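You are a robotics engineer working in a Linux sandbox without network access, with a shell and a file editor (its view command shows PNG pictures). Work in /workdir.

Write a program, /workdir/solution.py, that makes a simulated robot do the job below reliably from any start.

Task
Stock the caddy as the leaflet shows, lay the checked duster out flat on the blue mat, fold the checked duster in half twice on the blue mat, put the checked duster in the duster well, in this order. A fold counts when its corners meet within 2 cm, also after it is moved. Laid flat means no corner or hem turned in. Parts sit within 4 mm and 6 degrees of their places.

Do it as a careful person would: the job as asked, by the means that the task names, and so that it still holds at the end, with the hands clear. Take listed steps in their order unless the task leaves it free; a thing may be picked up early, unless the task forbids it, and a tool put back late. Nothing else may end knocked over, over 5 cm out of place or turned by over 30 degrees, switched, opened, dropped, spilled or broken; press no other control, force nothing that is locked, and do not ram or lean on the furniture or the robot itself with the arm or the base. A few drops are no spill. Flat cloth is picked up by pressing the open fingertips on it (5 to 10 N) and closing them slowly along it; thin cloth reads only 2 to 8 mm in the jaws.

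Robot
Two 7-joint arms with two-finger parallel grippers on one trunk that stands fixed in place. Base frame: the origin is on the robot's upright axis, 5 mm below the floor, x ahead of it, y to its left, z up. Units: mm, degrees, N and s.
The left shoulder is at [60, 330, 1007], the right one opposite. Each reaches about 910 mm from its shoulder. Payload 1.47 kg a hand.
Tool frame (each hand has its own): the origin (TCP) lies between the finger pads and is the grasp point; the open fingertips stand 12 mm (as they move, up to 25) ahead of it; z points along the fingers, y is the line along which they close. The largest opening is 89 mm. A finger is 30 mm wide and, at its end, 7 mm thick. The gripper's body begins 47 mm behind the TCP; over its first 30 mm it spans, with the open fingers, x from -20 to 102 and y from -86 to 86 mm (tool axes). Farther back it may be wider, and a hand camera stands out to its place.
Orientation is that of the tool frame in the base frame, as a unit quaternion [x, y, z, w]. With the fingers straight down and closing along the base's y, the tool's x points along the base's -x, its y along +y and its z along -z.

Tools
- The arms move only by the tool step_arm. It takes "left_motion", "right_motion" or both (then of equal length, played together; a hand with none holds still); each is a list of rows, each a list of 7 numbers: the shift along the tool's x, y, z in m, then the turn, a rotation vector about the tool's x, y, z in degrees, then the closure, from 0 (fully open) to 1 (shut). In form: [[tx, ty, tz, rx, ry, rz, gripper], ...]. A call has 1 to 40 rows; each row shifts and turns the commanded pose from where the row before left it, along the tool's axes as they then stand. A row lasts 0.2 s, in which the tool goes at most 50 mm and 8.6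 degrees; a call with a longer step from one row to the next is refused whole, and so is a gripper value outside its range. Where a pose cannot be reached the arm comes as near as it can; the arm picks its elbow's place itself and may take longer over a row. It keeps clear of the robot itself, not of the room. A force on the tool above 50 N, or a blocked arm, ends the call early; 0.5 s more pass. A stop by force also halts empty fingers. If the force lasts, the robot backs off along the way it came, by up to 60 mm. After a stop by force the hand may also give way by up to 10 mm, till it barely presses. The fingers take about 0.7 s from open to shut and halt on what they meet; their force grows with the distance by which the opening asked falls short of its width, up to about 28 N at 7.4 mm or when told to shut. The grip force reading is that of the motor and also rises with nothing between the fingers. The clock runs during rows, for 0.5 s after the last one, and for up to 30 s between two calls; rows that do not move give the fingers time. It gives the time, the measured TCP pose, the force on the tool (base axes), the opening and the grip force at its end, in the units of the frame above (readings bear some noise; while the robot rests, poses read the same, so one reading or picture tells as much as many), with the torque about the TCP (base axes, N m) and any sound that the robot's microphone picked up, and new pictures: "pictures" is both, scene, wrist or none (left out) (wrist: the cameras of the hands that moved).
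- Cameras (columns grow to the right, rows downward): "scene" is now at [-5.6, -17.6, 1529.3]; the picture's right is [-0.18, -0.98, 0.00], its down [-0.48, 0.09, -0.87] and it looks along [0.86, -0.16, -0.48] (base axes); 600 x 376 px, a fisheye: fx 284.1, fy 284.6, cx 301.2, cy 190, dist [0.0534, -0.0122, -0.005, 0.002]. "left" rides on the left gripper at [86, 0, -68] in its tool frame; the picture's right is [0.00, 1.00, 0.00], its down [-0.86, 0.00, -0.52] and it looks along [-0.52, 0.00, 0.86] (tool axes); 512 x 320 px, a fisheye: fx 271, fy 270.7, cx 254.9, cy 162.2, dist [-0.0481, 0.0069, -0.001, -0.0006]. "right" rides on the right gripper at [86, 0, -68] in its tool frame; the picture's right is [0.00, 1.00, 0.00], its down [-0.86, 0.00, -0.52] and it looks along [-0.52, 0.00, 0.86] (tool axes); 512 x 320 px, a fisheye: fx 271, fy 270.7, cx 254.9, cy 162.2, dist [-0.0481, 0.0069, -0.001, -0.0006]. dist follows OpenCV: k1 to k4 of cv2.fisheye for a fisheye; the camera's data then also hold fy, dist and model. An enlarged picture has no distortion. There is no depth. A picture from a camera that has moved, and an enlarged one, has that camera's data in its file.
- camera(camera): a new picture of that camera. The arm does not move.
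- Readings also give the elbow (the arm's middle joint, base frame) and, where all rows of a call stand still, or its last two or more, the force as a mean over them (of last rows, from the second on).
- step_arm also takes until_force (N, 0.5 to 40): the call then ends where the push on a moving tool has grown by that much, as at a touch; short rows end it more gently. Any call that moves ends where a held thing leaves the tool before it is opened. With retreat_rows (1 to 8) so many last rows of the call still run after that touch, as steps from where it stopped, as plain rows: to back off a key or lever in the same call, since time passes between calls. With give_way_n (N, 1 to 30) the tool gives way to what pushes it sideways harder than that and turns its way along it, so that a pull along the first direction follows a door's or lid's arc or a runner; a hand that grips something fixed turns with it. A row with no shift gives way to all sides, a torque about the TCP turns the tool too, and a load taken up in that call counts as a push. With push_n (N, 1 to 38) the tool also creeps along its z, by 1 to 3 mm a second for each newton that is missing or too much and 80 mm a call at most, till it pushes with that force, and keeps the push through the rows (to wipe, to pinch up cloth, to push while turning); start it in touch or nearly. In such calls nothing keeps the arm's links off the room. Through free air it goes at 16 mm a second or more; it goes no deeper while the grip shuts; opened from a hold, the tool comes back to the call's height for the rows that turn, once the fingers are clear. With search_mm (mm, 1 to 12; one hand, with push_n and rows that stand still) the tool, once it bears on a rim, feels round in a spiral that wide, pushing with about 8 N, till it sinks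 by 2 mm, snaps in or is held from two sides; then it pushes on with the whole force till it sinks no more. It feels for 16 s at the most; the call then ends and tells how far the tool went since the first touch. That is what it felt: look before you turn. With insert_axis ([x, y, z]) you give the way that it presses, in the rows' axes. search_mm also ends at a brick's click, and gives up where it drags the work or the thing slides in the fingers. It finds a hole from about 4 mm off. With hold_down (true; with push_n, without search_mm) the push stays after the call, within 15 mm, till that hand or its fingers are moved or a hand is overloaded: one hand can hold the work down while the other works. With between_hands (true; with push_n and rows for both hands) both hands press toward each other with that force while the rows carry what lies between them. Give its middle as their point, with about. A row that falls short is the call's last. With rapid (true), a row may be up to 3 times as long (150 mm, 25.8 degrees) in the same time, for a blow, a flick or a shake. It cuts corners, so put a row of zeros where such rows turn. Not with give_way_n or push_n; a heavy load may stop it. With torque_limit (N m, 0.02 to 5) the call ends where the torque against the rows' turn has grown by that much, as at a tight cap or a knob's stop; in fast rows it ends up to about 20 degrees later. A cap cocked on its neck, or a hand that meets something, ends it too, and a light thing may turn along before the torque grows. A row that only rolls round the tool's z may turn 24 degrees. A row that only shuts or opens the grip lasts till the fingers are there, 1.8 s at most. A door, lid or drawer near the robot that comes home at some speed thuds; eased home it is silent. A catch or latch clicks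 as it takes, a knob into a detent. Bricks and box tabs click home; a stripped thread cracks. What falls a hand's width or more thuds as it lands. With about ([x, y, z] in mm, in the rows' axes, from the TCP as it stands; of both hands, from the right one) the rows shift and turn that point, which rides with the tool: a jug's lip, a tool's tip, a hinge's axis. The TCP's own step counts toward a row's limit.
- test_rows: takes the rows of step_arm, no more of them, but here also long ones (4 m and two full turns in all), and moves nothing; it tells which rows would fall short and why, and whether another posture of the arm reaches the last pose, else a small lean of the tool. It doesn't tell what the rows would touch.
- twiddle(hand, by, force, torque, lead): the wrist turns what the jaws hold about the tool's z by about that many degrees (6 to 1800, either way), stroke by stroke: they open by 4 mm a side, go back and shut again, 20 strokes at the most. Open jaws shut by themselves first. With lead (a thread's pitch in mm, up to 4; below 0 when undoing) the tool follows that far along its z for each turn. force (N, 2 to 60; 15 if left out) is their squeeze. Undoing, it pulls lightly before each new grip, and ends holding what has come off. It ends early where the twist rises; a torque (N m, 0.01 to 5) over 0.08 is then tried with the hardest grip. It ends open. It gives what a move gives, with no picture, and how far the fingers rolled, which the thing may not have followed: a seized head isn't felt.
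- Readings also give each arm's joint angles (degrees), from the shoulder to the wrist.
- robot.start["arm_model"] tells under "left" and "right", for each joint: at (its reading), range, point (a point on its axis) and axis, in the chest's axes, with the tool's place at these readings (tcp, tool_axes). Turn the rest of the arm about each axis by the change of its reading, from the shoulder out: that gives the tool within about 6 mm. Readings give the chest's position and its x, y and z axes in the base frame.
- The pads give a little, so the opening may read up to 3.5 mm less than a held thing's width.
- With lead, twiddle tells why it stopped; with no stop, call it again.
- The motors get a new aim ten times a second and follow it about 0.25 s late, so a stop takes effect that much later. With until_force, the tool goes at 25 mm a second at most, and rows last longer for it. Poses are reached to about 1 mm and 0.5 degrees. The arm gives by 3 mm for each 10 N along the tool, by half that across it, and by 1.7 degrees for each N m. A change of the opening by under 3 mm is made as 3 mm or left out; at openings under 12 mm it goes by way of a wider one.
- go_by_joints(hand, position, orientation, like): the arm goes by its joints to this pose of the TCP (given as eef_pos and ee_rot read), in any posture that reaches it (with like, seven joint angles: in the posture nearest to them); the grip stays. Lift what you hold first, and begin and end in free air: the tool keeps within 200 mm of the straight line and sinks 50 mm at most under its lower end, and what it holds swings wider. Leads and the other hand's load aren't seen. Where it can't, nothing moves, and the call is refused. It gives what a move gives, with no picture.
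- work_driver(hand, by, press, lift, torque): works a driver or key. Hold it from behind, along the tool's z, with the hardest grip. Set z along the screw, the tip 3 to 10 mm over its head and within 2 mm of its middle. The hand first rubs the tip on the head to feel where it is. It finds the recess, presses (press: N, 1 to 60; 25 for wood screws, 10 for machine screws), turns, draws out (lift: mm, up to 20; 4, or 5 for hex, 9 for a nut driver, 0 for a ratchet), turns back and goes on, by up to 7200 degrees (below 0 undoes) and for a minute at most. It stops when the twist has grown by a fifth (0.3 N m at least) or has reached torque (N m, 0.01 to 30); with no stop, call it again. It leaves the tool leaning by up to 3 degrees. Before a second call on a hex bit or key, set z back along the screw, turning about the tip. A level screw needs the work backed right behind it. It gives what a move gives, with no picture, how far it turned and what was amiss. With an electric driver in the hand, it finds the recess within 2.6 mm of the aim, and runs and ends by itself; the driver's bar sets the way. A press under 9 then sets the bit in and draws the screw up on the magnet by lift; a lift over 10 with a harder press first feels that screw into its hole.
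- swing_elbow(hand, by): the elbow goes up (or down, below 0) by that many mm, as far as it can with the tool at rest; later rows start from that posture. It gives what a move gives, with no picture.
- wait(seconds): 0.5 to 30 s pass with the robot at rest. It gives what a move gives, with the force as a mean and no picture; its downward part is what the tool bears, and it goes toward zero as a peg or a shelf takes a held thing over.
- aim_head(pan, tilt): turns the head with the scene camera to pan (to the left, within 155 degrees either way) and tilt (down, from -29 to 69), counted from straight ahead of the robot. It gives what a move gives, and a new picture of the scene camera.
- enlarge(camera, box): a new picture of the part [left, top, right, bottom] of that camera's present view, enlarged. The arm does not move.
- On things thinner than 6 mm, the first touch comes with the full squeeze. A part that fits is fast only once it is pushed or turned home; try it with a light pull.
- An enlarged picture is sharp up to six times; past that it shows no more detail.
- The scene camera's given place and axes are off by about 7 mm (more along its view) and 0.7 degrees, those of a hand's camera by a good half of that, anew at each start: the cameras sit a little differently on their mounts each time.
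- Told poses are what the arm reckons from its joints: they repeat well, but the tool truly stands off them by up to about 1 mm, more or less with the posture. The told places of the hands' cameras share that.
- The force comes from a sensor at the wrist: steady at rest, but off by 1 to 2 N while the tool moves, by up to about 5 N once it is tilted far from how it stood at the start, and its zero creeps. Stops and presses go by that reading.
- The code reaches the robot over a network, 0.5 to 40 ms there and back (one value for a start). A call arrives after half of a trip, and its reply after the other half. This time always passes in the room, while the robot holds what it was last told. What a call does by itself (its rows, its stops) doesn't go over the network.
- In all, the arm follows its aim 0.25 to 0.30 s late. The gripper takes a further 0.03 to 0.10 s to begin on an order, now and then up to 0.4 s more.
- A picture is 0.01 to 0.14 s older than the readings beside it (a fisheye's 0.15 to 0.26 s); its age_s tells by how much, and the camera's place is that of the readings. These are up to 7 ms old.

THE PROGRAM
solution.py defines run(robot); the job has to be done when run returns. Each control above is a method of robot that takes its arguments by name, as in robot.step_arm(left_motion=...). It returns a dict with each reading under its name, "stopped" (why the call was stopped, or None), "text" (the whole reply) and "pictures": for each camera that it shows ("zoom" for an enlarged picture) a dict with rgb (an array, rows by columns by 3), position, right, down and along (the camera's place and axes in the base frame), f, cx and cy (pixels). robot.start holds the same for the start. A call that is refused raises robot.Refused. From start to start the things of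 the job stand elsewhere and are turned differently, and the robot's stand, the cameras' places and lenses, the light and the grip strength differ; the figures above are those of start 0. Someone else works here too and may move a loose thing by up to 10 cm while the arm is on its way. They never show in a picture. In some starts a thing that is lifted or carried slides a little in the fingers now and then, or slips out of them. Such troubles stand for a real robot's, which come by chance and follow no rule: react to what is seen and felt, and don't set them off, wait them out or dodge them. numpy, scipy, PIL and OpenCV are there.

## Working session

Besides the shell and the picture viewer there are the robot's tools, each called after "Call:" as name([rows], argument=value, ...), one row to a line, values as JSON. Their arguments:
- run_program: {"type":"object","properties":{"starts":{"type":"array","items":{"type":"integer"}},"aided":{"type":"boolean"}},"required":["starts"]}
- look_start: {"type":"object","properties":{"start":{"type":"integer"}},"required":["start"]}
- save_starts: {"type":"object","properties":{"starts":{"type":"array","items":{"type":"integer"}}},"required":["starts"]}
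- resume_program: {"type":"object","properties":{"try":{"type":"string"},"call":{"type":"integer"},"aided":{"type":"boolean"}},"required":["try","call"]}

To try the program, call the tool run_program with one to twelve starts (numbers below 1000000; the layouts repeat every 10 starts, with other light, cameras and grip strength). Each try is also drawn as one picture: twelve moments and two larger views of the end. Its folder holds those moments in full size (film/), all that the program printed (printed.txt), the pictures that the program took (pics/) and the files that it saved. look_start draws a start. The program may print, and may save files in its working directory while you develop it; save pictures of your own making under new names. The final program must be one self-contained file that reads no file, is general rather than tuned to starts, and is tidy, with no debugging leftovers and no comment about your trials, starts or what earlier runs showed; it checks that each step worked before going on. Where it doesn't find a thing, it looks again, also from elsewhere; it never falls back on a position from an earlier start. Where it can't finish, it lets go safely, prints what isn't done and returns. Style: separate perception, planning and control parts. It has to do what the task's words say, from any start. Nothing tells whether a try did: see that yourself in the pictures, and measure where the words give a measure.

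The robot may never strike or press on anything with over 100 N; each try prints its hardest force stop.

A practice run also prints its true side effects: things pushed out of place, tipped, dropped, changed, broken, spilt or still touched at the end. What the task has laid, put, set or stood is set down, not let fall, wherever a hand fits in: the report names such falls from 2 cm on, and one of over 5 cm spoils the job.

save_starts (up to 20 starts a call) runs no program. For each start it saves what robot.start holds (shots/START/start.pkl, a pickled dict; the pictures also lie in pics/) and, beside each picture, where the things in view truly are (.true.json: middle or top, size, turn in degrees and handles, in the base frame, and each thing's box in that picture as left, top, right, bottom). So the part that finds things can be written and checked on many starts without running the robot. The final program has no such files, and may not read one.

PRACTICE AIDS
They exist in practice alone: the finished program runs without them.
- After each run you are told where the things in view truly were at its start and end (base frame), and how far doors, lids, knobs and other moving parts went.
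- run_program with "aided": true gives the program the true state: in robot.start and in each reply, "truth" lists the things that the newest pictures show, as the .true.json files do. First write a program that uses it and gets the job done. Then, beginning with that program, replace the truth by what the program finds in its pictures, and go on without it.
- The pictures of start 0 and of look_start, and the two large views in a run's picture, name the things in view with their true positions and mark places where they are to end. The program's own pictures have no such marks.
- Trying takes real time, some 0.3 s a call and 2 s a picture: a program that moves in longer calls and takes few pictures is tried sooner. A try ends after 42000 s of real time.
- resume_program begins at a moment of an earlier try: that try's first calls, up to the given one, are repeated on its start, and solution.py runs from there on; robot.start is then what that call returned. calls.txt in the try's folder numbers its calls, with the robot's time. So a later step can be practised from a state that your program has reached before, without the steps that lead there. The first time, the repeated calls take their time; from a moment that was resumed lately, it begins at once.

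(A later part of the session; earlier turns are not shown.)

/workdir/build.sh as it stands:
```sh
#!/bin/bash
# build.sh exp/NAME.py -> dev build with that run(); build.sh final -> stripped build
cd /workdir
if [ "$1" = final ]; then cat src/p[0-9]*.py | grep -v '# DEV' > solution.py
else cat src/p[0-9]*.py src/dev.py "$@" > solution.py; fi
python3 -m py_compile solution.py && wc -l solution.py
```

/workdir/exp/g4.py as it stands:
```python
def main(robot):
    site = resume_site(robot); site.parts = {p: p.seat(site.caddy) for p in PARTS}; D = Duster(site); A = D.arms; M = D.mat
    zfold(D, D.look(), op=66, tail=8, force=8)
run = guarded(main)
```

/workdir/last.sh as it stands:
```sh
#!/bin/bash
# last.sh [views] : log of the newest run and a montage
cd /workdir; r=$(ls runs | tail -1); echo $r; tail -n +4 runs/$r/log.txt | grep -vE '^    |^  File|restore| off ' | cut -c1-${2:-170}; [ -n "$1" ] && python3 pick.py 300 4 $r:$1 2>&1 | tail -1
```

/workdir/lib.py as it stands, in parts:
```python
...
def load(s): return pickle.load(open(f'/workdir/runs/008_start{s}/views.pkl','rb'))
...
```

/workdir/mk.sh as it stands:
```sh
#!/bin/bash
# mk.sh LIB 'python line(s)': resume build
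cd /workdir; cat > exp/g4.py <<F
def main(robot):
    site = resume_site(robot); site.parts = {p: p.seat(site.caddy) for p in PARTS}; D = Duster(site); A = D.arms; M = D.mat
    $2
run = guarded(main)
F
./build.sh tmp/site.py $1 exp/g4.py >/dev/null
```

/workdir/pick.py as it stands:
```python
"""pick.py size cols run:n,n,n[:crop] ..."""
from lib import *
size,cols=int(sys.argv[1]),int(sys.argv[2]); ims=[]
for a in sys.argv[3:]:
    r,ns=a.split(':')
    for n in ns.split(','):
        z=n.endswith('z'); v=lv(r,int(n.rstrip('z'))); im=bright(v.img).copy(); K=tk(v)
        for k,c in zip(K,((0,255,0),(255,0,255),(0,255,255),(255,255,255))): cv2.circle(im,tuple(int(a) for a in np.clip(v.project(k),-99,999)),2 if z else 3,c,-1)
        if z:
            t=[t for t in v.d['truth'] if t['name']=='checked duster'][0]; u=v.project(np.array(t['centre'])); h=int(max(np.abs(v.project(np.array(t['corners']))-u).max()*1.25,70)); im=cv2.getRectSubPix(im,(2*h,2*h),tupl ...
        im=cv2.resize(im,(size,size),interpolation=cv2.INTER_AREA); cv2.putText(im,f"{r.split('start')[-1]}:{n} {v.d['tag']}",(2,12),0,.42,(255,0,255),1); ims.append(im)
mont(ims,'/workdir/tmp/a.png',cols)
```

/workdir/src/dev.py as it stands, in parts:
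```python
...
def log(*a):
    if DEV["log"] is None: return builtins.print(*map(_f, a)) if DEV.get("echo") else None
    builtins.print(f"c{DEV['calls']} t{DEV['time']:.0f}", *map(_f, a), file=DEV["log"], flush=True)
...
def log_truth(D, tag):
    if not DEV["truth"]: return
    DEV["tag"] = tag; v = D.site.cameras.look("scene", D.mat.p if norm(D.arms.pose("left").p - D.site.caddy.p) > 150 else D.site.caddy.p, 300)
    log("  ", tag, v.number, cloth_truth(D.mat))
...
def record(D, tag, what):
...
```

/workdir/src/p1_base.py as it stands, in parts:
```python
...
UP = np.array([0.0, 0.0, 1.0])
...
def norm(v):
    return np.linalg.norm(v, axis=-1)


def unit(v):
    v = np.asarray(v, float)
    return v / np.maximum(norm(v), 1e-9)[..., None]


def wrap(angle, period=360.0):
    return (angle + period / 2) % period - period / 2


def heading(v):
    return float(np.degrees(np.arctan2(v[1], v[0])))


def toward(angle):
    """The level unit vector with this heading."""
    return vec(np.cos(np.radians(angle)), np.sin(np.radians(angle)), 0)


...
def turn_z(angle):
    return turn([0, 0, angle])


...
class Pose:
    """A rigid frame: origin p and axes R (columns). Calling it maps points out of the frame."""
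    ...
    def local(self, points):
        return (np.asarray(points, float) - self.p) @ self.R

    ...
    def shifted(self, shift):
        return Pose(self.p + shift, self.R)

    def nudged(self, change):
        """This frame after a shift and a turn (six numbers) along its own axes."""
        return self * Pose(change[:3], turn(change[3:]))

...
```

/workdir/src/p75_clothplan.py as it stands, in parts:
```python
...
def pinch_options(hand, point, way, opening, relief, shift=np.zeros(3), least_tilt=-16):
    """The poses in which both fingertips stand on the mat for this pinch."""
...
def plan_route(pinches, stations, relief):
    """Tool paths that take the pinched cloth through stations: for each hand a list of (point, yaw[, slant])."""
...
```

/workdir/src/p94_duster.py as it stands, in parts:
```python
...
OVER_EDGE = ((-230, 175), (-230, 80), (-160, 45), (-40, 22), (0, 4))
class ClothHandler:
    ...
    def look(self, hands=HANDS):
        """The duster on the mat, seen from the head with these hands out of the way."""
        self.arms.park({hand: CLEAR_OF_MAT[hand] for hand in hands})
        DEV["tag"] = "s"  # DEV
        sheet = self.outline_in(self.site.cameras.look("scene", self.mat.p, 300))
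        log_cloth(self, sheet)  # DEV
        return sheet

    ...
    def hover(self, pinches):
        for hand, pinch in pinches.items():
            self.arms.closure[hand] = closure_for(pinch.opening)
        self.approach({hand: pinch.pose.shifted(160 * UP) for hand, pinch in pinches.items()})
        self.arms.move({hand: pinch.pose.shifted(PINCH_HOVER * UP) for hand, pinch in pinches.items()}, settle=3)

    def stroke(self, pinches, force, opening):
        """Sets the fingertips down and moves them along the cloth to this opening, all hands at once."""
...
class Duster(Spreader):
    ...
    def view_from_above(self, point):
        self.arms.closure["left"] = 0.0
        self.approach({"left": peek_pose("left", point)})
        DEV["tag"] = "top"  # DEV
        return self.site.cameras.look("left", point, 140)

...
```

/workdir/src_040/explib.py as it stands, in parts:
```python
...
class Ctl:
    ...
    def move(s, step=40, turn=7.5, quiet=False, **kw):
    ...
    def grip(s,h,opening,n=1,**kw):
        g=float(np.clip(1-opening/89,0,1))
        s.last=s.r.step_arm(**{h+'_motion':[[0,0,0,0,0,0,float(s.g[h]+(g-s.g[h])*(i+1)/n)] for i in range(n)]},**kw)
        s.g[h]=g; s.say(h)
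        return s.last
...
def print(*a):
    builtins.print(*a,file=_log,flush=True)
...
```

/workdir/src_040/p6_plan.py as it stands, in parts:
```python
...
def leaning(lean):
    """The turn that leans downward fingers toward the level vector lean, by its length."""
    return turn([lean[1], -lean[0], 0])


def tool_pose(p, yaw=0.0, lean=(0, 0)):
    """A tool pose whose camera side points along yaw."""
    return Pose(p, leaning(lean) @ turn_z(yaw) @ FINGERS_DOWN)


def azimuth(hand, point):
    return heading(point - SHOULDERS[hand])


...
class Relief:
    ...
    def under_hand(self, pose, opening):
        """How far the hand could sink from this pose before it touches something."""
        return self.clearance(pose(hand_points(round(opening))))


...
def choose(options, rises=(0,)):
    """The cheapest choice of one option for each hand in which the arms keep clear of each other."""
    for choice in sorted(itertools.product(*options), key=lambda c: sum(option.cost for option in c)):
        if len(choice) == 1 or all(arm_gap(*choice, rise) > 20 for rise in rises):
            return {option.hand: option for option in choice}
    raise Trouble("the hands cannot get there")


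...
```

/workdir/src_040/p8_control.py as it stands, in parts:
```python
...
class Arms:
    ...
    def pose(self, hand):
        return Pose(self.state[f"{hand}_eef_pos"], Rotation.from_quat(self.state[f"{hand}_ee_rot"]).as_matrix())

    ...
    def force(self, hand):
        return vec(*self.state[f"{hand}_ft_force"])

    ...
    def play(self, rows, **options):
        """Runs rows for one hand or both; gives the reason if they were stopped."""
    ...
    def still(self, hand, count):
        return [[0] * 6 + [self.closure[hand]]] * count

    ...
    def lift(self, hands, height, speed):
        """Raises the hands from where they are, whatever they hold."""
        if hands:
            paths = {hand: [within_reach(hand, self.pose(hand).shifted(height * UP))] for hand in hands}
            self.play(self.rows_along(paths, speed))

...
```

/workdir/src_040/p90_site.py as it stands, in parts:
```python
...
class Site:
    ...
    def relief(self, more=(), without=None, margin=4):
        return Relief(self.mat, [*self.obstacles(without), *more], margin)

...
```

Call:
resume_program(try="057_start54", call=231, aided=true)

```text
start 54: the program ran to its end; ended at 548 s after 31 calls; force stops 0; side effects: none; picture: runs/065_start54/film.png
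truly, at the start (base frame, mm): chalk carton middle [520.0, 564.0, 801.0], turned 79.0 degrees; chalk carton middle [561.0, 451.0, 801.0], turned -90.0 degrees; chalk carton middle [553.0, 174.0, 801.0], turned 165.0 degrees; chalk carton middle [562.0, 275.0, 801.0], turned -90.0 degrees; board rubber middle [626.0, 75.0, 776.0], turned 177.0 degrees; chalk holder middle [716.0, 105.0, 810.0], turned -90.0 degrees; checked duster middle [763.0, -196.0, 764.0], its own corners [[747.0, -144.0, 748.0], [671.0, -176.0, 763.0], [808.0, -312.0, 748.0], [799.0, -149.0, 753.0]], 29% lying open; blue mat top [705.0, -169.0, 747.0], turned -90.0 degrees; duster well top [735.0, 260.0, 763.0], turned -90.0 degrees; caddy kit board middle [687.0, 331.0, 765.0], turned -90.0 degrees; blackboard caddy middle [735.0, 331.0, 776.0], turned -90.0 degrees
truly, at the end (base frame, mm): chalk carton middle [758.0, 475.0, 806.0], turned 90.0 degrees; chalk carton middle [653.0, 475.0, 806.0], turned -90.0 degrees; chalk carton middle [810.0, 475.0, 806.0], turned -90.0 degrees; chalk carton middle [705.0, 475.0, 806.0], turned -90.0 degrees; board rubber middle [780.0, 398.0, 781.0], turned -90.0 degrees; chalk holder middle [666.0, 397.0, 817.0], turned -77.0 degrees; checked duster middle [631.0, -132.0, 753.0], its own corners [[676.0, -103.0, 750.0], [532.0, -120.0, 753.0], [557.0, -34.0, 748.0], [574.0, -76.0, 751.0]], 30% lying open; blue mat top [705.0, -169.0, 747.0], turned -90.0 degrees; duster well top [735.0, 261.0, 763.0], turned -90.0 degrees; blackboard set leaflet middle [1027.0, -139.0, 880.0], turned -80.0 degrees; caddy kit board middle [687.0, 331.0, 765.0], turned -90.0 degrees
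```

```bash
cd /workdir && ./last.sh 2z,3z,4,5,6,7z,8z,9
```

```text
065_start54
c14 t511 gather 2 [[left [-102.6  140.8] [91.  0.  0.] 66 10.90] [right [-98.6  20.5] [-89.  -0.  24.] 66 5.00]] [[-2.4 -1.3  8.1] [-1.7  0.   8.6]]
c15 t511    pinched 3 [[-119,145,-2],[107,141,-2],[115,152,7],[-120,156,8]] open 0.42 top 31
c17 t517    hang 4 [[-249,81,146],[-259,47,4],[-236,124,9],[-258,154,218]] open 0.09 top 257
c17 t517 op 10.60 5.00
c19 t523    half 5 [[8,96,1],[-127,52,3],[-118,135,-2],[26,151,54]] open 0.32 top 93
c22 t527    down 7 [[13,54,2],[-130,62,3],[-94,139,-2],[-62,96,-1]] open 0.28 top 37
c29 t544 LOOK 8 share 0.32 [175 157 152 171] rag 18 | [[-27,65,0],[-172,48,3],[-146,134,-2],[-129,92,1]] open 0.3 top 27
c29 t544 RESULT F2 145.00
```

View /workdir/tmp/a.png

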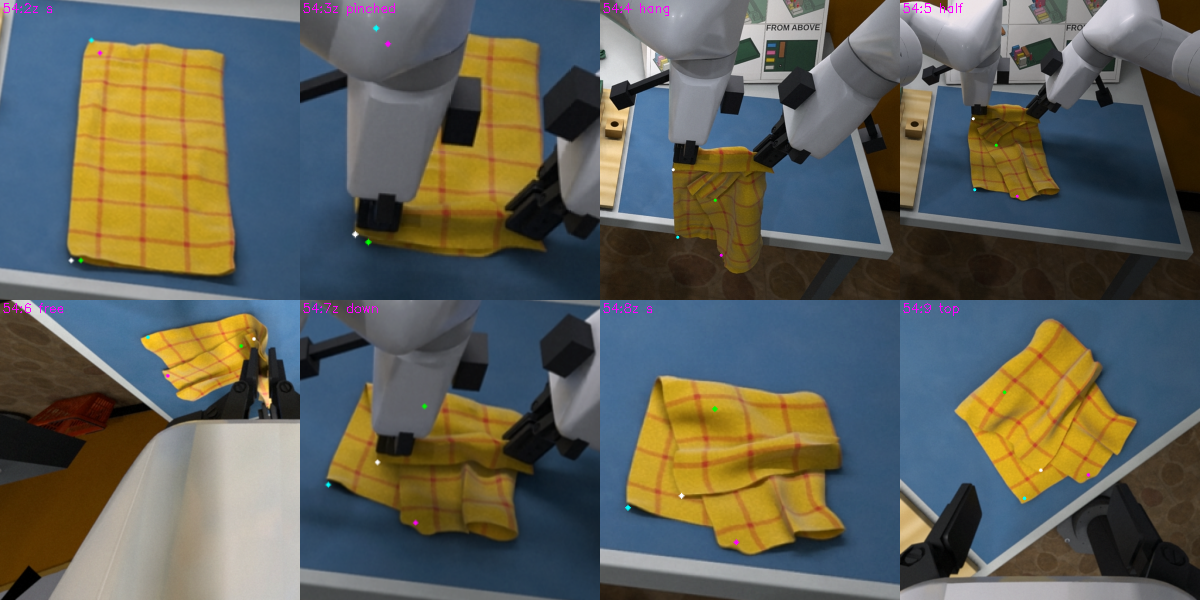

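```bash
cd /workdir && ./mk.sh exp/z.py 'zfold(D, D.look(), op=82, tail=23, force=8)'
```

```text
(no output)
```

Call:
resume_program(try="057_start54", call=231, aided=true)

```text
start 54: the program ran to its end; ended at 546 s after 31 calls; force stops 0; side effects: none; picture: runs/066_start54/film.png
truly, at the start (base frame, mm): chalk carton middle [520.0, 564.0, 801.0], turned 79.0 degrees; chalk carton middle [561.0, 451.0, 801.0], turned -90.0 degrees; chalk carton middle [553.0, 174.0, 801.0], turned 165.0 degrees; chalk carton middle [562.0, 275.0, 801.0], turned -90.0 degrees; board rubber middle [626.0, 75.0, 776.0], turned 177.0 degrees; chalk holder middle [716.0, 105.0, 810.0], turned -90.0 degrees; checked duster middle [763.0, -196.0, 764.0], its own corners [[747.0, -144.0, 748.0], [671.0, -176.0, 763.0], [808.0, -312.0, 748.0], [799.0, -149.0, 753.0]], 29% lying open; blue mat top [705.0, -169.0, 747.0], turned -90.0 degrees; duster well top [735.0, 260.0, 763.0], turned -90.0 degrees; caddy kit board middle [687.0, 331.0, 765.0], turned -90.0 degrees; blackboard caddy middle [735.0, 331.0, 776.0], turned -90.0 degrees
truly, at the end (base frame, mm): chalk carton middle [758.0, 475.0, 806.0], turned 90.0 degrees; chalk carton middle [653.0, 475.0, 806.0], turned -90.0 degrees; chalk carton middle [810.0, 475.0, 806.0], turned -90.0 degrees; chalk carton middle [705.0, 475.0, 806.0], turned -90.0 degrees; board rubber middle [780.0, 398.0, 781.0], turned -90.0 degrees; chalk holder middle [666.0, 397.0, 817.0], turned -77.0 degrees; checked duster middle [676.0, -67.0, 754.0], its own corners [[715.0, -5.0, 752.0], [596.0, -13.0, 755.0], [590.0, 1.0, 748.0], [691.0, -1.0, 753.0]], 27% lying open; blue mat top [705.0, -169.0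, 747.0], turned -90.0 degrees; duster well top [735.0, 261.0, 763.0], turned -90.0 degrees; caddy kit board middle [687.0, 331.0, 765.0], turned -90.0 degrees; blackboard caddy middle [735.0, 332.0, 776.0], turned -90.0 degrees; blackboard set leaflet middle [1027.0, -139.0, 880.0], turned -80.0 degrees
```

```bash
cd /workdir && ./last.sh 3z,4,5,6,7z,8z,9
```

```text
066_start54
c14 t513 gather 2 [[left [-71.6 141. ] [91.  0.  0.] 82 4.30] [right [-67.6  20.7] [-89.  -0.  24.] 82 5.00]] [[-2.3 -0.5  8.2] [-1.4 -0.8  8.2]]
c15 t513    pinched 3 [[-110,141,-2],[106,141,-2],[115,152,7],[-98,152,-1]] open 0.39 top 36
c17 t519    hang 4 [[-253,145,166],[-253,145,25],[-238,157,20],[-262,155,184]] open 0.06 top 237
c17 t519 op 4.30 5.00
c19 t524    half 5 [[29,145,3],[-102,155,5],[-108,169,-2],[16,153,20]] open 0.29 top 71
c22 t527    down 7 [[17,158,2],[-105,155,5],[-111,169,-2],[-12,165,2]] open 0.27 top 46
c29 t543 LOOK 8 share 0.29 [169 147 155 146] rag 2 | [[12,163,2],[-107,155,5],[-113,169,-2],[-12,167,3]] open 0.27 top 33
c29 t543 RESULT F2 125.00
```

View /workdir/tmp/a.png

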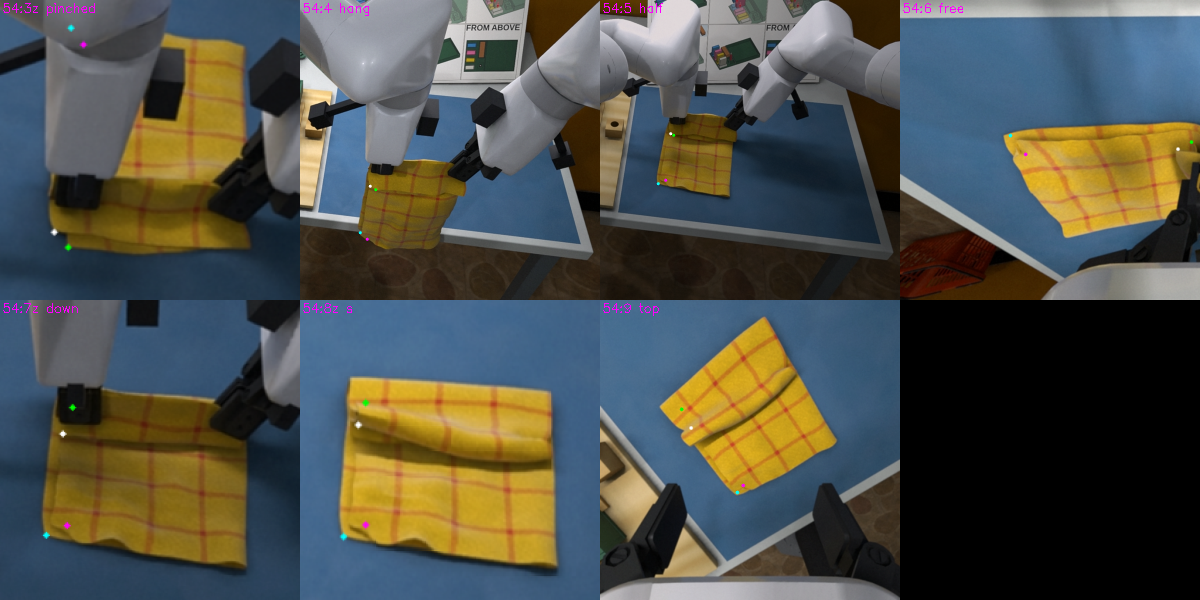

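```bash
cd /workdir
cat > exp/rf.py <<'E'
def rfold(D, strip, op=44, force=9, inset=(18, 10), y=None, tag="F2", shift=0, slope=OVER_EDGE, end=20, speed=90, detail=True, roll=0, rel=16):
    A, M = D.arms, D.mat; c = [k.p for k in strip.corners]
    way = unit(c[1] + c[2] - c[0] - c[3]); line = np.cross(UP, way)
    ends = {"left": (c[2] + c[3]) / 2 - inset[0] * line + shift * way, "right": (c[0] + c[1]) / 2 + inset[1] * line + shift * way}
    options = [pinch_options(h, p, way, op, D.relief, least_tilt=-24) for h, p in ends.items()]
    for p in itertools.chain(*options): p.cost += p.tilt ** 2 * (p.hand == "left")
    P = choose(options); record(D, "F1", strip)
    D.hover(P); D.stroke(P, force, 0); record(D, "pinched", P)
    mid = (ends["left"] + ends["right"]) / 2; m = M.local(mid); y = m[1] if y is None else y; spin = M.yaw - heading(way)
    def route(points, roll=0):
        return plan_route(P, {h: [(M(q) + turn_z(spin) @ (p.point - mid), p.yaw + spin, (p.tilt, -roll * toward(p.yaw + spin + 90) @ D.ahead)) for q in points] for h, p in P.items()}, D.relief)
    pts = [(m[0], m[1], 175)] + [(x + end * (x > -200) - 15 * (x <= -200), y, z) for x, z in slope]
    if detail:
        A.move(route(pts[:2]), speed=speed, loaded=True, settle=3); log_truth(D, "hang")
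        A.move(route(pts[2:4]), speed=speed, loaded=True, settle=3); log_truth(D, "edge"); pts = pts[4:]
    A.move(route(pts, roll), speed=speed, loaded=True); log_truth(D, "down")
    A.grip({h: rel for h in P}); A.lift(P, 30, 50); A.lift(P, 150, 200)
    square = D.look(); record(D, tag, square); D.view_from_above(square.middle); return square
E
./mk.sh exp/rf.py 'rfold(D, D.look(), op=44)'
```

```text
(no output)
```

Call:
resume_program(try="057_start54", call=231, aided=true)

```text
start 54: the program ran to its end; ended at 539 s after 28 calls; force stops 0; side effects: none; picture: runs/067_start54/film.png
truly, at the start (base frame, mm): chalk carton middle [520.0, 564.0, 801.0], turned 79.0 degrees; chalk carton middle [561.0, 451.0, 801.0], turned -90.0 degrees; chalk carton middle [553.0, 174.0, 801.0], turned 165.0 degrees; chalk carton middle [562.0, 275.0, 801.0], turned -90.0 degrees; board rubber middle [626.0, 75.0, 776.0], turned 177.0 degrees; chalk holder middle [716.0, 105.0, 810.0], turned -90.0 degrees; checked duster middle [763.0, -196.0, 764.0], its own corners [[747.0, -144.0, 748.0], [671.0, -176.0, 763.0], [808.0, -312.0, 748.0], [799.0, -149.0, 753.0]], 29% lying open; blue mat top [705.0, -169.0, 747.0], turned -90.0 degrees; duster well top [735.0, 260.0, 763.0], turned -90.0 degrees; caddy kit board middle [687.0, 331.0, 765.0], turned -90.0 degrees; blackboard caddy middle [735.0, 331.0, 776.0], turned -90.0 degrees
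truly, at the end (base frame, mm): chalk carton middle [758.0, 475.0, 806.0], turned 90.0 degrees; chalk carton middle [653.0, 475.0, 806.0], turned -90.0 degrees; chalk carton middle [810.0, 475.0, 806.0], turned -90.0 degrees; chalk carton middle [705.0, 475.0, 806.0], turned -90.0 degrees; board rubber middle [780.0, 398.0, 781.0], turned -90.0 degrees; chalk holder middle [666.0, 397.0, 817.0], turned -77.0 degrees; checked duster middle [666.0, -80.0, 751.0], its own corners [[598.0, -16.0, 748.0], [613.0, -24.0, 752.0], [613.0, -9.0, 748.0], [594.0, -14.0, 751.0]], 26% lying open; blue mat top [705.0, -169.0, 747.0], turned -90.0 degrees; duster well top [735.0, 261.0, 763.0], turned -90.0 degrees; caddy kit board middle [687.0, 331.0, 765.0], turned -90.0 degrees; blackboard set leaflet middle [1027.0, -139.0, 880.0], turned -80.0 degrees; blackboard caddy middle [735.0, 332.0, 776.0], turned -90.0 degrees
```

```bash
cd /workdir && ./last.sh; ./mk.sh exp/rf.py 'rfold(D, D.look(), op=82)'
```

```text
067_start54
c7 t492 RESULT F1 16.00
c14 t514 gather 2 [[left [-27.7 140.1] [91.  0.  0.] 44 3.30] [right [-23.3  22.2] [-89.  -0.  24.] 44 4.00]] [[ 0.1 -0.6  9.3] [1.4 0.6 9.4]]
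c15 t514    pinched 3 [[-153,141,-2],[91,143,-2],[98,153,6],[-154,146,1]] open 0.44 top 22
c17 t520    hang 4 [[-249,150,43],[-247,141,52],[-226,150,53],[-274,150,49]] open 0.07 top 191
c19 t524    edge 5 [[-221,149,-44],[-220,141,-32],[-208,154,-33],[-231,150,-44]] open 0.17 top 60
c21 t528    down 6 [[-105,152,-2],[-90,144,2],[-90,159,-2],[-109,154,1]] open 0.24 top 23
c26 t536 LOOK 7 share 0.28 [154 142 161 152] rag 3 | [[-105,152,-2],[-90,144,2],[-90,159,-2],[-109,154,1]] open 0.26 top 20
c26 t536 RESULT F2 21.00
```

Call:
resume_program(try="057_start54", call=231, aided=true)

```text
start 54: the program ran to its end; ended at 547 s after 28 calls; force stops 0; side effects: none; picture: runs/068_start54/film.png
truly, at the start (base frame, mm): chalk carton middle [520.0, 564.0, 801.0], turned 79.0 degrees; chalk carton middle [561.0, 451.0, 801.0], turned -90.0 degrees; chalk carton middle [553.0, 174.0, 801.0], turned 165.0 degrees; chalk carton middle [562.0, 275.0, 801.0], turned -90.0 degrees; board rubber middle [626.0, 75.0, 776.0], turned 177.0 degrees; chalk holder middle [716.0, 105.0, 810.0], turned -90.0 degrees; checked duster middle [763.0, -196.0, 764.0], its own corners [[747.0, -144.0, 748.0], [671.0, -176.0, 763.0], [808.0, -312.0, 748.0], [799.0, -149.0, 753.0]], 29% lying open; blue mat top [705.0, -169.0, 747.0], turned -90.0 degrees; duster well top [735.0, 260.0, 763.0], turned -90.0 degrees; caddy kit board middle [687.0, 331.0, 765.0], turned -90.0 degrees; blackboard caddy middle [735.0, 331.0, 776.0], turned -90.0 degrees
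truly, at the end (base frame, mm): chalk carton middle [758.0, 475.0, 806.0], turned 90.0 degrees; chalk carton middle [653.0, 475.0, 806.0], turned -90.0 degrees; chalk carton middle [810.0, 475.0, 806.0], turned -90.0 degrees; chalk carton middle [705.0, 475.0, 806.0], turned -90.0 degrees; board rubber middle [780.0, 398.0, 781.0], turned -90.0 degrees; chalk holder middle [666.0, 397.0, 817.0], turned -77.0 degrees; checked duster middle [684.0, -75.0, 751.0], its own corners [[627.0, 7.0, 748.0], [629.0, -28.0, 751.0], [623.0, -15.0, 748.0], [630.0, 11.0, 749.0]], 27% lying open; blue mat top [705.0, -169.0, 747.0], turned -90.0 degrees; duster well top [735.0, 261.0, 763.0], turned -90.0 degrees; blackboard set leaflet middle [1027.0, -139.0, 880.0], turned -80.0 degrees; caddy kit board middle [687.0, 331.0, 765.0], turned -90.0 degrees; blackboard caddy middle [735.0, 332.0, 776.0], turned -90.0 degrees
```

```bash
cd /workdir && ./last.sh; python3 pick.py 300 4 067_start54:4z,5z,7z,8 068_start54:4z,5z,7z,8
```

```text
068_start54
c7 t492 RESULT F1 16.00
c14 t522 gather 2 [[left [-27.7 140.1] [91.  0.  0.] 82 5.30] [right [-23.3  22.2] [-89.  -0.  24.] 82 9.60]] [[-1.1 -0.5  8.5] [-0.4 -0.1  9.2]]
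c15 t522    pinched 3 [[-121,165,-2],[76,137,-2],[84,147,6],[-125,167,0]] open 0.38 top 36
c17 t528    hang 4 [[-254,167,68],[-248,135,68],[-236,145,64],[-266,171,78]] open 0.07 top 204
c19 t532    edge 5 [[-219,170,-15],[-218,137,-12],[-216,149,-20],[-218,176,-7]] open 0.18 top 74
c21 t535    down 6 [[-75,175,-2],[-73,140,1],[-79,153,-2],[-71,179,-1]] open 0.22 top 41
c26 t543 LOOK 7 share 0.29 [168 133 152 178] rag 12 | [[-76,175,-2],[-74,140,1],[-80,153,-2],[-73,179,-1]] open 0.27 top 17
c26 t543 RESULT F2 39.00
```

View /workdir/tmp/a.png

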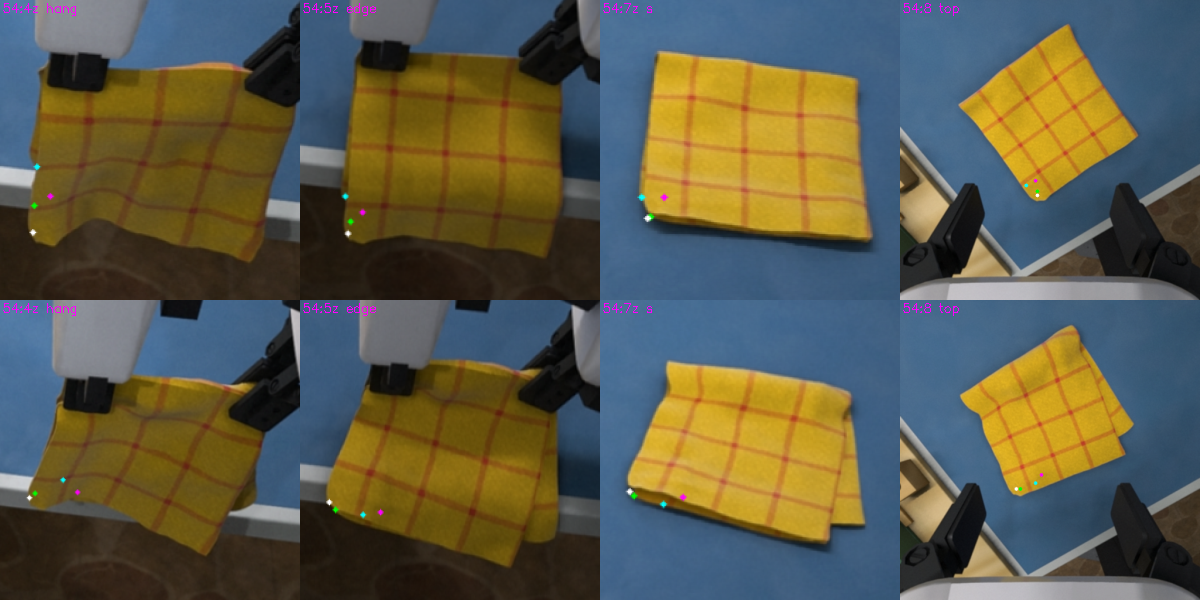

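```bash
cd /workdir && ./mk.sh exp/rf.py 'rfold(D, D.look(), op=44, slope=((-230,175),(-230,92),(-160,92),(-100,70),(-40,30),(0,4)))'
```

```text
(no output)
```

Call:
resume_program(try="057_start54", call=231, aided=true)

```text
start 54: the program ran to its end; ended at 541 s after 28 calls; force stops 0; side effects: none; picture: runs/069_start54/film.png
truly, at the start (base frame, mm): chalk carton middle [520.0, 564.0, 801.0], turned 79.0 degrees; chalk carton middle [561.0, 451.0, 801.0], turned -90.0 degrees; chalk carton middle [553.0, 174.0, 801.0], turned 165.0 degrees; chalk carton middle [562.0, 275.0, 801.0], turned -90.0 degrees; board rubber middle [626.0, 75.0, 776.0], turned 177.0 degrees; chalk holder middle [716.0, 105.0, 810.0], turned -90.0 degrees; checked duster middle [763.0, -196.0, 764.0], its own corners [[747.0, -144.0, 748.0], [671.0, -176.0, 763.0], [808.0, -312.0, 748.0], [799.0, -149.0, 753.0]], 29% lying open; blue mat top [705.0, -169.0, 747.0], turned -90.0 degrees; duster well top [735.0, 260.0, 763.0], turned -90.0 degrees; caddy kit board middle [687.0, 331.0, 765.0], turned -90.0 degrees; blackboard caddy middle [735.0, 331.0, 776.0], turned -90.0 degrees
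truly, at the end (base frame, mm): chalk carton middle [758.0, 475.0, 806.0], turned 90.0 degrees; chalk carton middle [653.0, 475.0, 806.0], turned -90.0 degrees; chalk carton middle [810.0, 475.0, 806.0], turned -90.0 degrees; chalk carton middle [705.0, 475.0, 806.0], turned -90.0 degrees; board rubber middle [780.0, 398.0, 781.0], turned -90.0 degrees; chalk holder middle [666.0, 397.0, 817.0], turned -77.0 degrees; checked duster middle [668.0, -80.0, 751.0], its own corners [[599.0, -16.0, 749.0], [611.0, -26.0, 751.0], [613.0, -9.0, 748.0], [599.0, -11.0, 753.0]], 26% lying open; blue mat top [705.0, -169.0, 747.0], turned -90.0 degrees; duster well top [735.0, 261.0, 763.0], turned -90.0 degrees; caddy kit board middle [687.0, 331.0, 765.0], turned -90.0 degrees; blackboard set leaflet middle [1027.0, -139.0, 880.0], turned -80.0 degrees; blackboard caddy middle [735.0, 332.0, 776.0], turned -90.0 degrees
```

```bash
cd /workdir && ./last.sh 4z,5z,7z,8
```

```text
069_start54
c7 t492 RESULT F1 16.00
c14 t514 gather 2 [[left [-27.7 140.1] [91.  0.  0.] 44 3.30] [right [-23.3  22.2] [-89.  -0.  24.] 44 4.00]] [[ 0.1 -0.6  9.3] [1.4 0.6 9.4]]
c15 t514    pinched 3 [[-153,141,-2],[91,143,-2],[98,153,6],[-154,146,1]] open 0.44 top 22
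c17 t520    hang 4 [[-252,150,43],[-249,141,52],[-229,150,53],[-277,151,49]] open 0.07 top 191
c19 t524    edge 5 [[-197,156,-2],[-186,144,1],[-184,161,-2],[-197,161,2]] open 0.14 top 107
c21 t528    down 6 [[-104,152,-1],[-91,142,1],[-90,159,-2],[-104,157,3]] open 0.24 top 23
c26 t537 LOOK 7 share 0.28 [155 142 161 150] rag 4 | [[-104,152,-1],[-92,142,1],[-90,159,-2],[-104,157,3]] open 0.26 top 21
c26 t537 RESULT F2 19.00
```

View /workdir/tmp/a.png

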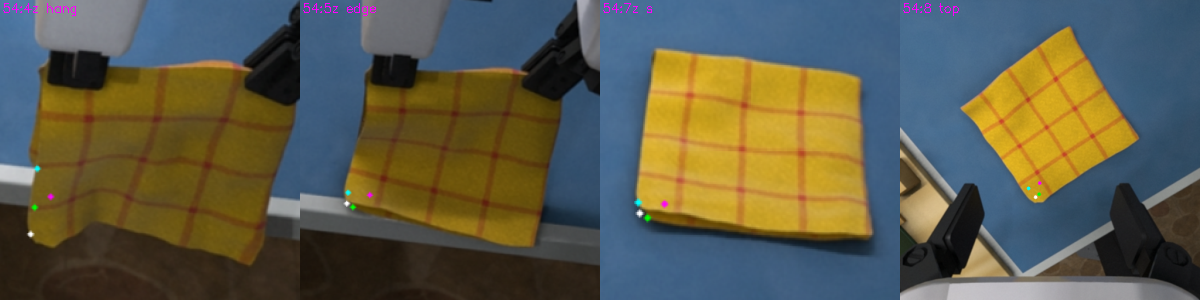

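```bash
cd /workdir
cat > tmp/an5.py <<'E'
import pickle,glob,sys,numpy as np
np.set_printoptions(precision=0,suppress=True,linewidth=200)
def recs(d):
    f=open(d+'/rec.pkl','rb')
    while 1:
        try: yield pickle.load(f)
        except EOFError: return
def I(a): return str(np.round(a).astype(int).tolist()).replace(' ','')
for d in sorted(glob.glob(f'runs/{sys.argv[1]}*')):
    try: R=list(recs(d))
    except: continue
    for a,b,c in zip(R,R[1:],R[2:]):
        if (a['tag'],b['tag'],c['tag'])!=('FLAT','pinched','F1'): continue
        K=a['K']; o=[np.argmin(np.linalg.norm(K[:,:2]-s[:2],axis=1)) for s in a['seen']]  # NR FR FL NL
        S=a['seen']; sg=np.array([[1,1],[-1,1],[-1,-1],[1,-1]])
        rec=((K[o]-S)[:,:2]*sg)
        Kb=b['K'][o]; pl,pr=b['points']['left'],b['points']['right']; ln=(pl-pr)/np.linalg.norm(pl-pr); w=np.cross(ln,[0,0,1])
        def pin(n,f): return [-(Kb[n]-pr)@w-(Kb[f]-pr)@w,(Kb[n]-Kb[f])@ln]
        Kc=c['K'][o]
        def fin(n,f): return [(Kc[n]-Kc[f])[1],-(Kc[n]-Kc[f])[0]]
        print(d[-2:],o,'rec',I(rec),'z',I(K[o,2]),'| pinch R',I(pin(0,1)),'L',I(pin(3,2)),'| F1 R',I(fin(0,1)),'L',I(fin(3,2)),'z',I(Kc[:,2]),b['V']['op1'],b['V']['shift1'])
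E
python3 tmp/an5.py 054 | sed 's/np.int64//g; s/[()]//g'
```

```text
60 [2, 1, 0, 3] rec [[1,3],[-3,4],[-7,-8],[-3,-1]] z [1,4,14,1] | pinch R [-3,-3] L [0,-8] | F1 R [-3,-7] L [-10,-7] z [5,6,15,1] 42 2
60 [1, 2, 3, 0] rec [[-5,-2],[-4,-5],[-1,-1],[-3,0]] z [8,15,1,3] | pinch R [2,6] L [-17,8] | F1 R [-3,0] L [-13,7] z [1,17,2,1] 32 2
60 [2, 1, 0, 3] rec [[-1,2],[-8,9],[0,-4],[-3,-2]] z [1,10,6,8] | pinch R [-3,-18] L [8,-15] | F1 R [-14,-10] L [-9,-14] z [6,8,1,3] 42 2
61 [2, 1, 0, 3] rec [[-1,-1],[3,2],[1,5],[-3,-1]] z [1,1,23,4] | pinch R [18,-10] L [15,6] | F1 R [23,-1] L [12,11] z [6,4,26,15] 32 6
62 [2, 1, 0, 3] rec [[-1,4],[-4,-2],[-7,-6],[0,-2]] z [1,11,16,4] | pinch R [-3,-2] L [3,5] | F1 R [-2,-4] L [-5,5] z [8,17,19,5] 42 6
63 [2, 1, 0, 3] rec [[-1,-2],[-3,2],[-8,-3],[-3,-2]] z [0,2,13,0] | pinch R [5,-5] L [2,3] | F1 R [2,-9] L [-7,2] z [0,4,14,2] 42 6
63 [1, 0, 3, 2] rec [[5,-1],[-7,-2],[1,0],[-1,-3]] z [0,15,3,0] | pinch R [-4,4] L [4,1] | F1 R [-3,3] L [-3,5] z [11,24,5,2] 42 6
63 [0, 1, 2, 3] rec [[2,-2],[-9,3],[1,-7],[-1,-6]] z [0,11,12,8] | pinch R [-5,-8] L [1,3] | F1 R [3,-6] L [-3,6] z [8,15,19,0] 42 2
63 [1, 0, 3, 2] rec [[3,-1],[-10,0],[-3,-3],[1,0]] z [4,10,9,0] | pinch R [-8,1] L [-4,0] | F1 R [-8,-3] L [-11,5] z [6,14,18,10] 42 2
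64 [1, 2, 3, 0] rec [[-3,3],[-10,2],[-4,5],[1,3]] z [1,8,10,1] | pinch R [4,-3] L [3,-1] | F1 R [1,-6] L [-7,3] z [9,10,11,7] 32 6
64 [3, 0, 1, 2] rec [[-3,3],[-3,0],[-2,-5],[-6,-3]] z [1,6,14,7] | pinch R [-1,1] L [-1,-5] | F1 R [-4,3] L [-5,0] z [11,16,20,1] 42 2
65 [0, 1, 2, 3] rec [[-2,-1],[-1,-6],[-6,3],[-1,3]] z [-1,10,12,-1] | pinch R [-2,-2] L [6,-1] | F1 R [-4,-4] L [1,3] z [0,12,19,8] 32 6
65 [0, 1, 2, 3] rec [[-5,-3],[-1,-6],[1,-12],[-1,0]] z [4,9,12,-1] | pinch R [1,-2] L [3,-2] | F1 R [-3,-2] L [-3,-1] z [-1,11,18,7] 42 2
66 [3, 2, 1, 0] rec [[-2,-2],[-1,-7],[-2,7],[-4,0]] z [12,18,17,5] | pinch R [4,8] L [0,18] | F1 R [3,4] L [-11,18] z [9,29,16,4] 42 2
67 [0, 3, 2, 1] rec [[-3,0],[-2,0],[1,-4],[-5,-4]] z [1,9,1,8] | pinch R [2,-6] L [21,-11] | F1 R [-2,-13] L [26,-13] z [2,11,1,1] 42 6
67 [1, 2, 3, 0] rec [[4,-1],[-4,-5],[-2,-8],[-2,-1]] z [3,11,11,1] | pinch R [-7,8] L [-3,11] | F1 R [-29,26] L [-4,5] z [1,22,13,1] 32 6
68 [2, 3, 0, 1] rec [[-2,-1],[-1,-8],[-4,-3],[-6,0]] z [0,13,7,9] | pinch R [2,-1] L [4,-2] | F1 R [-1,-2] L [-39,-19] z [0,12,6,7] 32 2
69 [1, 2, 3, 0] rec [[-3,3],[-5,-5],[-6,-5],[-2,1]] z [4,16,13,0] | pinch R [0,11] L [-3,0] | F1 R [-2,7] L [-15,1] z [4,22,15,4] 42 6
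69 [1, 2, 3, 0] rec [[-2,4],[-3,-5],[-4,-1],[-1,5]] z [0,13,16,0] | pinch R [5,7] L [1,7] | F1 R [0,4] L [-14,13] z [10,22,23,8] 42 6
```

```bash
cd /workdir && grep -v '^    ' runs/047_start54/log.txt | cut -c1-200 | head -8; cat >> exp/rf.py <<'E'
def probe(D, h, corner, u, v, force=5, yaw=None):
    """shut fingertips cover the quadrant outward (-u,-v) of corner; u along the pads (30), v across (14)"""
    A = D.arms; A.closure[h] = 1.0; az = azimuth(h, corner); yaw = az + wrap(heading(u) - az, 180)
    p = tool_pose(corner - 15 * u - 7 * v + 25 * UP, yaw)
    if norm(A.pose(h).p - p.p) > 100: A.move({h: p.shifted(80 * UP)})
    A.move({h: [p.shifted(25 * UP), p.shifted(13 * UP)]}, speed=90, settle=1)
    A.play({h: A.still(h, 10)}, push_n=force)
    q, f = A.pose(h).p - p.p, A.force(h); A.lift([h], 20, 90); return q, f
E
./mk.sh exp/rf.py 'D.look(); K = M.local(true_corners()); log(K.tolist())
    for x, y in [(-125, 130)] + [(x, 130) for x in range(-110, -75, 4)] + [(-60, 130)] + [(-80, y) for y in range(166, 130, -4)]: log(x, y, *probe(D, "left", M([x, y, 0]), D.ahead, -D.left))
    D.look()'
```

```text
c5 t512 LOOK 1 share 0.28 [153 144 157 155] rag 6 | [[-104,181,-2],[-91,176,1],[-85,187,-2],[-108,183,2]] open 0.25 top 19
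c5 t512 foot 190.00 115 215.00
c7 t513 LOOK 2 share 0.28 [153 144 158 155] rag 6 | [[-104,181,-2],[-91,176,1],[-85,187,-2],[-108,183,2]] open 0.25 top 19
c12 t528 gather 2 [[left [-61.5 121.4] [-90.   0.   0.] 50 13.20]] [[-1.6 -0.7  9.1]]
c13 t528    pinched 3 [[-93,178,-2],[-80,173,2],[-77,183,-2],[-98,177,-1]] open 0.21 top 29
c15 t530    down 4 [[-56,168,28],[-90,174,3],[-78,183,-2],[-71,173,39]] open 0.2 top 86
c17 t536 5
c17 t536 RESULT hang 171 [[5,26,154],[9,-35,3],[1,-19,0],[-15,27,161]]
```

Call:
resume_program(try="069_start54", call=259, aided=true)

```text
start 54: the program ran to its end; ended at 648 s after 70 calls; force stops 0; side effects: none; picture: runs/070_start54/film.png
truly, at the start (base frame, mm): chalk carton middle [520.0, 564.0, 801.0], turned 79.0 degrees; chalk carton middle [561.0, 451.0, 801.0], turned -90.0 degrees; chalk carton middle [553.0, 174.0, 801.0], turned 165.0 degrees; chalk carton middle [562.0, 275.0, 801.0], turned -90.0 degrees; board rubber middle [626.0, 75.0, 776.0], turned 177.0 degrees; chalk holder middle [716.0, 105.0, 810.0], turned -90.0 degrees; checked duster middle [763.0, -196.0, 764.0], its own corners [[747.0, -144.0, 748.0], [671.0, -176.0, 763.0], [808.0, -312.0, 748.0], [799.0, -149.0, 753.0]], 29% lying open; blue mat top [705.0, -169.0, 747.0], turned -90.0 degrees; duster well top [735.0, 260.0, 763.0], turned -90.0 degrees; caddy kit board middle [687.0, 331.0, 765.0], turned -90.0 degrees; blackboard caddy middle [735.0, 331.0, 776.0], turned -90.0 degrees
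truly, at the end (base frame, mm): chalk carton middle [758.0, 475.0, 806.0], turned 90.0 degrees; chalk carton middle [653.0, 475.0, 806.0], turned -90.0 degrees; chalk carton middle [810.0, 475.0, 806.0], turned -90.0 degrees; chalk carton middle [705.0, 475.0, 806.0], turned -90.0 degrees; board rubber middle [780.0, 398.0, 781.0], turned -90.0 degrees; chalk holder middle [666.0, 397.0, 817.0], turned -77.0 degrees; checked duster middle [668.0, -80.0, 751.0], its own corners [[598.0, -17.0, 748.0], [612.0, -27.0, 751.0], [614.0, -10.0, 748.0], [598.0, -11.0, 751.0]], 26% lying open; blue mat top [705.0, -169.0, 747.0], turned -90.0 degrees; duster well top [735.0, 261.0, 763.0], turned -90.0 degrees; caddy kit board middle [687.0, 331.0, 765.0], turned -90.0 degrees; blackboard caddy middle [735.0, 332.0, 776.0], turned -90.0 degrees
```

```bash
cd /workdir && tail -2 runs/069_start54/calls.txt | cut -c1-100; cat runs/$(ls runs | tail -1)/log.txt | cut -c1-200
```

```text
258 540.7 s step_arm
259 540.7 s enlarge
c5 t545 LOOK 1 share 0.28 [154 142 161 150] rag 3 | [[-104,152,-1],[-92,142,1],[-90,159,-2],[-104,157,3]] open 0.26 top 21
c5 t545 foot 190.00 115 215.00
c7 t546 LOOK 2 share 0.28 [154 142 161 151] rag 4 | [[-104,152,-1],[-92,142,1],[-90,159,-2],[-104,157,3]] open 0.26 top 21
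c7 t546 [[-104.12 151.96 -0.56] [-92.16 141.92 1.44] [-90.10 158.91 -1.56] [-104.10 156.96 3.44]]
c11 t555 -125 130 [-0.3 -0.8 -3.7] [-3.   2.   6.5]
c14 t559 -110 130 [ 0.3 -0.1 -3.8] [-2.4  2.   5.8]
c17 t564 -106 130 [ 1.  -0.5 -1.3] [-1.2  0.7  5.3]
c20 t569 -102 130 [ 0.8 -0.2 -0.7] [-0.8  0.8  5.3]
c23 t574 -98 130 [ 1.6 -1.3  0.2] [-0.5  0.1  4.4]
c26 t578 -94 130 [ 1.2 -0.6  0.4] [-0.2  0.2  4.3]
c29 t583 -90 130 [ 0.8 -0.4  0.6] [-0.9  0.4  5.4]
c32 t588 -86 130 [ 0.9 -0.5  1.1] [-1.2  1.3  5.4]
c35 t592 -82 130 [ 1.3 -0.5  0.8] [-0.8  0.2  5.2]
c38 t597 -78 130 [ 1.2 -0.9  1. ] [-0.8  0.6  4.7]
c41 t602 -60 130 [ 0.5 -0.2  0.8] [-0.8  0.2  5.4]
c44 t607 -80 166 [ 1.  -0.7 -3.5] [-1.6  1.9  6.4]
c47 t611 -80 162 [ 0.5  0.  -3.7] [-3.9  2.2  7. ]
c50 t616 -80 158 [ 0.8  0.  -2.3] [-0.7  0.6  5. ]
c53 t621 -80 154 [ 1.2 -0.7 -0.4] [-1.   0.3  5.2]
c56 t626 -80 150 [ 0.7 -0.6  0. ] [-1.7  0.2  5.6]
c59 t630 -80 146 [ 1.  -0.7  0.5] [-0.5  0.8  5.3]
c62 t635 -80 142 [ 1.4 -0.5  0.8] [-1.   0.3  5.4]
c65 t640 -80 138 [ 1.3 -0.7  0.6] [-1.1  0.1  5.1]
c68 t644 -80 134 [ 0.9 -0.9  0.8] [-1.1  0.4  5.4]
c70 t648 LOOK 3 share 0.28 [154 144 162 150] rag 2 | [[-105,151,-2],[-91,141,1],[-89,158,-2],[-105,157,1]] open 0.26 top 21
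```

```bash
cd /workdir
cat >> exp/rf.py <<'E'
def rback(D, strip, op=44, force=9, inset=(18, 10), tag="F2", speed=90, roll=-50, slope=((110, 160), (100, 142), (10, 112), (-60, 60), (-110, 25), (-150, 4))):
    A, M = D.arms, D.mat; c = [k.p for k in strip.corners]
    way = unit(c[1] + c[2] - c[0] - c[3]); line = np.cross(UP, way)
    ends = {"left": (c[2] + c[3]) / 2 - inset[0] * line, "right": (c[0] + c[1]) / 2 + inset[1] * line}
    options = [pinch_options(h, p, way, op, D.relief, least_tilt=-24) for h, p in ends.items()]
    for p in itertools.chain(*options): p.cost += p.tilt ** 2 * (p.hand == "left")
    P = choose(options); record(D, "F1", strip)
    D.hover(P); D.stroke(P, force, 0); record(D, "pinched", P)
    mid = (ends["left"] + ends["right"]) / 2; m = M.local(mid); y = m[1]; spin = M.yaw - heading(way)
    def route(points):
        return {h: [Pose(M([x, y, z + 5]), leaning(-roll * D.ahead) @ turn_z(spin)) * p.pose.shifted(-mid) for x, z in points] for h, p in P.items()}
    A.lift(P, 150, speed)
    A.move(route(slope[:1]), speed=speed, loaded=True, settle=3); log_truth(D, "hang")
    A.move(route(slope[1:3]), speed=speed, loaded=True, settle=3); log_truth(D, "comb")
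    log([D.relief.under_hand(p[-1], 16) for p in route(slope).values()])
    A.move(route(slope[3:]), speed=speed, loaded=True); log_truth(D, "down")
    A.grip({h: 16 for h in P}); A.move({h: A.pose(h).nudged([0, 0, -35, 0, 0, 0]) for h in P}, speed=50); A.lift(P, 150, 200)
    square = D.look(); record(D, tag, square); D.view_from_above(square.middle); return square
E
./mk.sh exp/rf.py 'rback(D, D.look())'
```

```text
(no output)
```

Call:
resume_program(try="057_start54", call=231, aided=true)

```text
start 54: the program ran to its end; ended at 539 s after 31 calls; force stops 0; side effects: none; picture: runs/071_start54/film.png
truly, at the start (base frame, mm): chalk carton middle [520.0, 564.0, 801.0], turned 79.0 degrees; chalk carton middle [561.0, 451.0, 801.0], turned -90.0 degrees; chalk carton middle [553.0, 174.0, 801.0], turned 165.0 degrees; chalk carton middle [562.0, 275.0, 801.0], turned -90.0 degrees; board rubber middle [626.0, 75.0, 776.0], turned 177.0 degrees; chalk holder middle [716.0, 105.0, 810.0], turned -90.0 degrees; checked duster middle [763.0, -196.0, 764.0], its own corners [[747.0, -144.0, 748.0], [671.0, -176.0, 763.0], [808.0, -312.0, 748.0], [799.0, -149.0, 753.0]], 29% lying open; blue mat top [705.0, -169.0, 747.0], turned -90.0 degrees; duster well top [735.0, 260.0, 763.0], turned -90.0 degrees; caddy kit board middle [687.0, 331.0, 765.0], turned -90.0 degrees; blackboard caddy middle [735.0, 331.0, 776.0], turned -90.0 degrees
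truly, at the end (base frame, mm): chalk carton middle [758.0, 475.0, 806.0], turned 90.0 degrees; chalk carton middle [653.0, 475.0, 806.0], turned -90.0 degrees; chalk carton middle [810.0, 475.0, 806.0], turned -90.0 degrees; chalk carton middle [705.0, 475.0, 806.0], turned -90.0 degrees; board rubber middle [780.0, 398.0, 781.0], turned -90.0 degrees; chalk holder middle [666.0, 397.0, 817.0], turned -77.0 degrees; checked duster middle [622.0, -98.0, 753.0], its own corners [[721.0, -85.0, 748.0], [714.0, -94.0, 750.0], [680.0, -21.0, 754.0], [674.0, -14.0, 748.0]], 30% lying open; blue mat top [705.0, -169.0, 747.0], turned -90.0 degrees; duster well top [735.0, 261.0, 763.0], turned -90.0 degrees; caddy kit board middle [687.0, 331.0, 765.0], turned -90.0 degrees; blackboard caddy middle [735.0, 332.0, 776.0], turned -90.0 degrees; blackboard set leaflet middle [1027.0, -139.0, 880.0], turned -80.0 degrees
```

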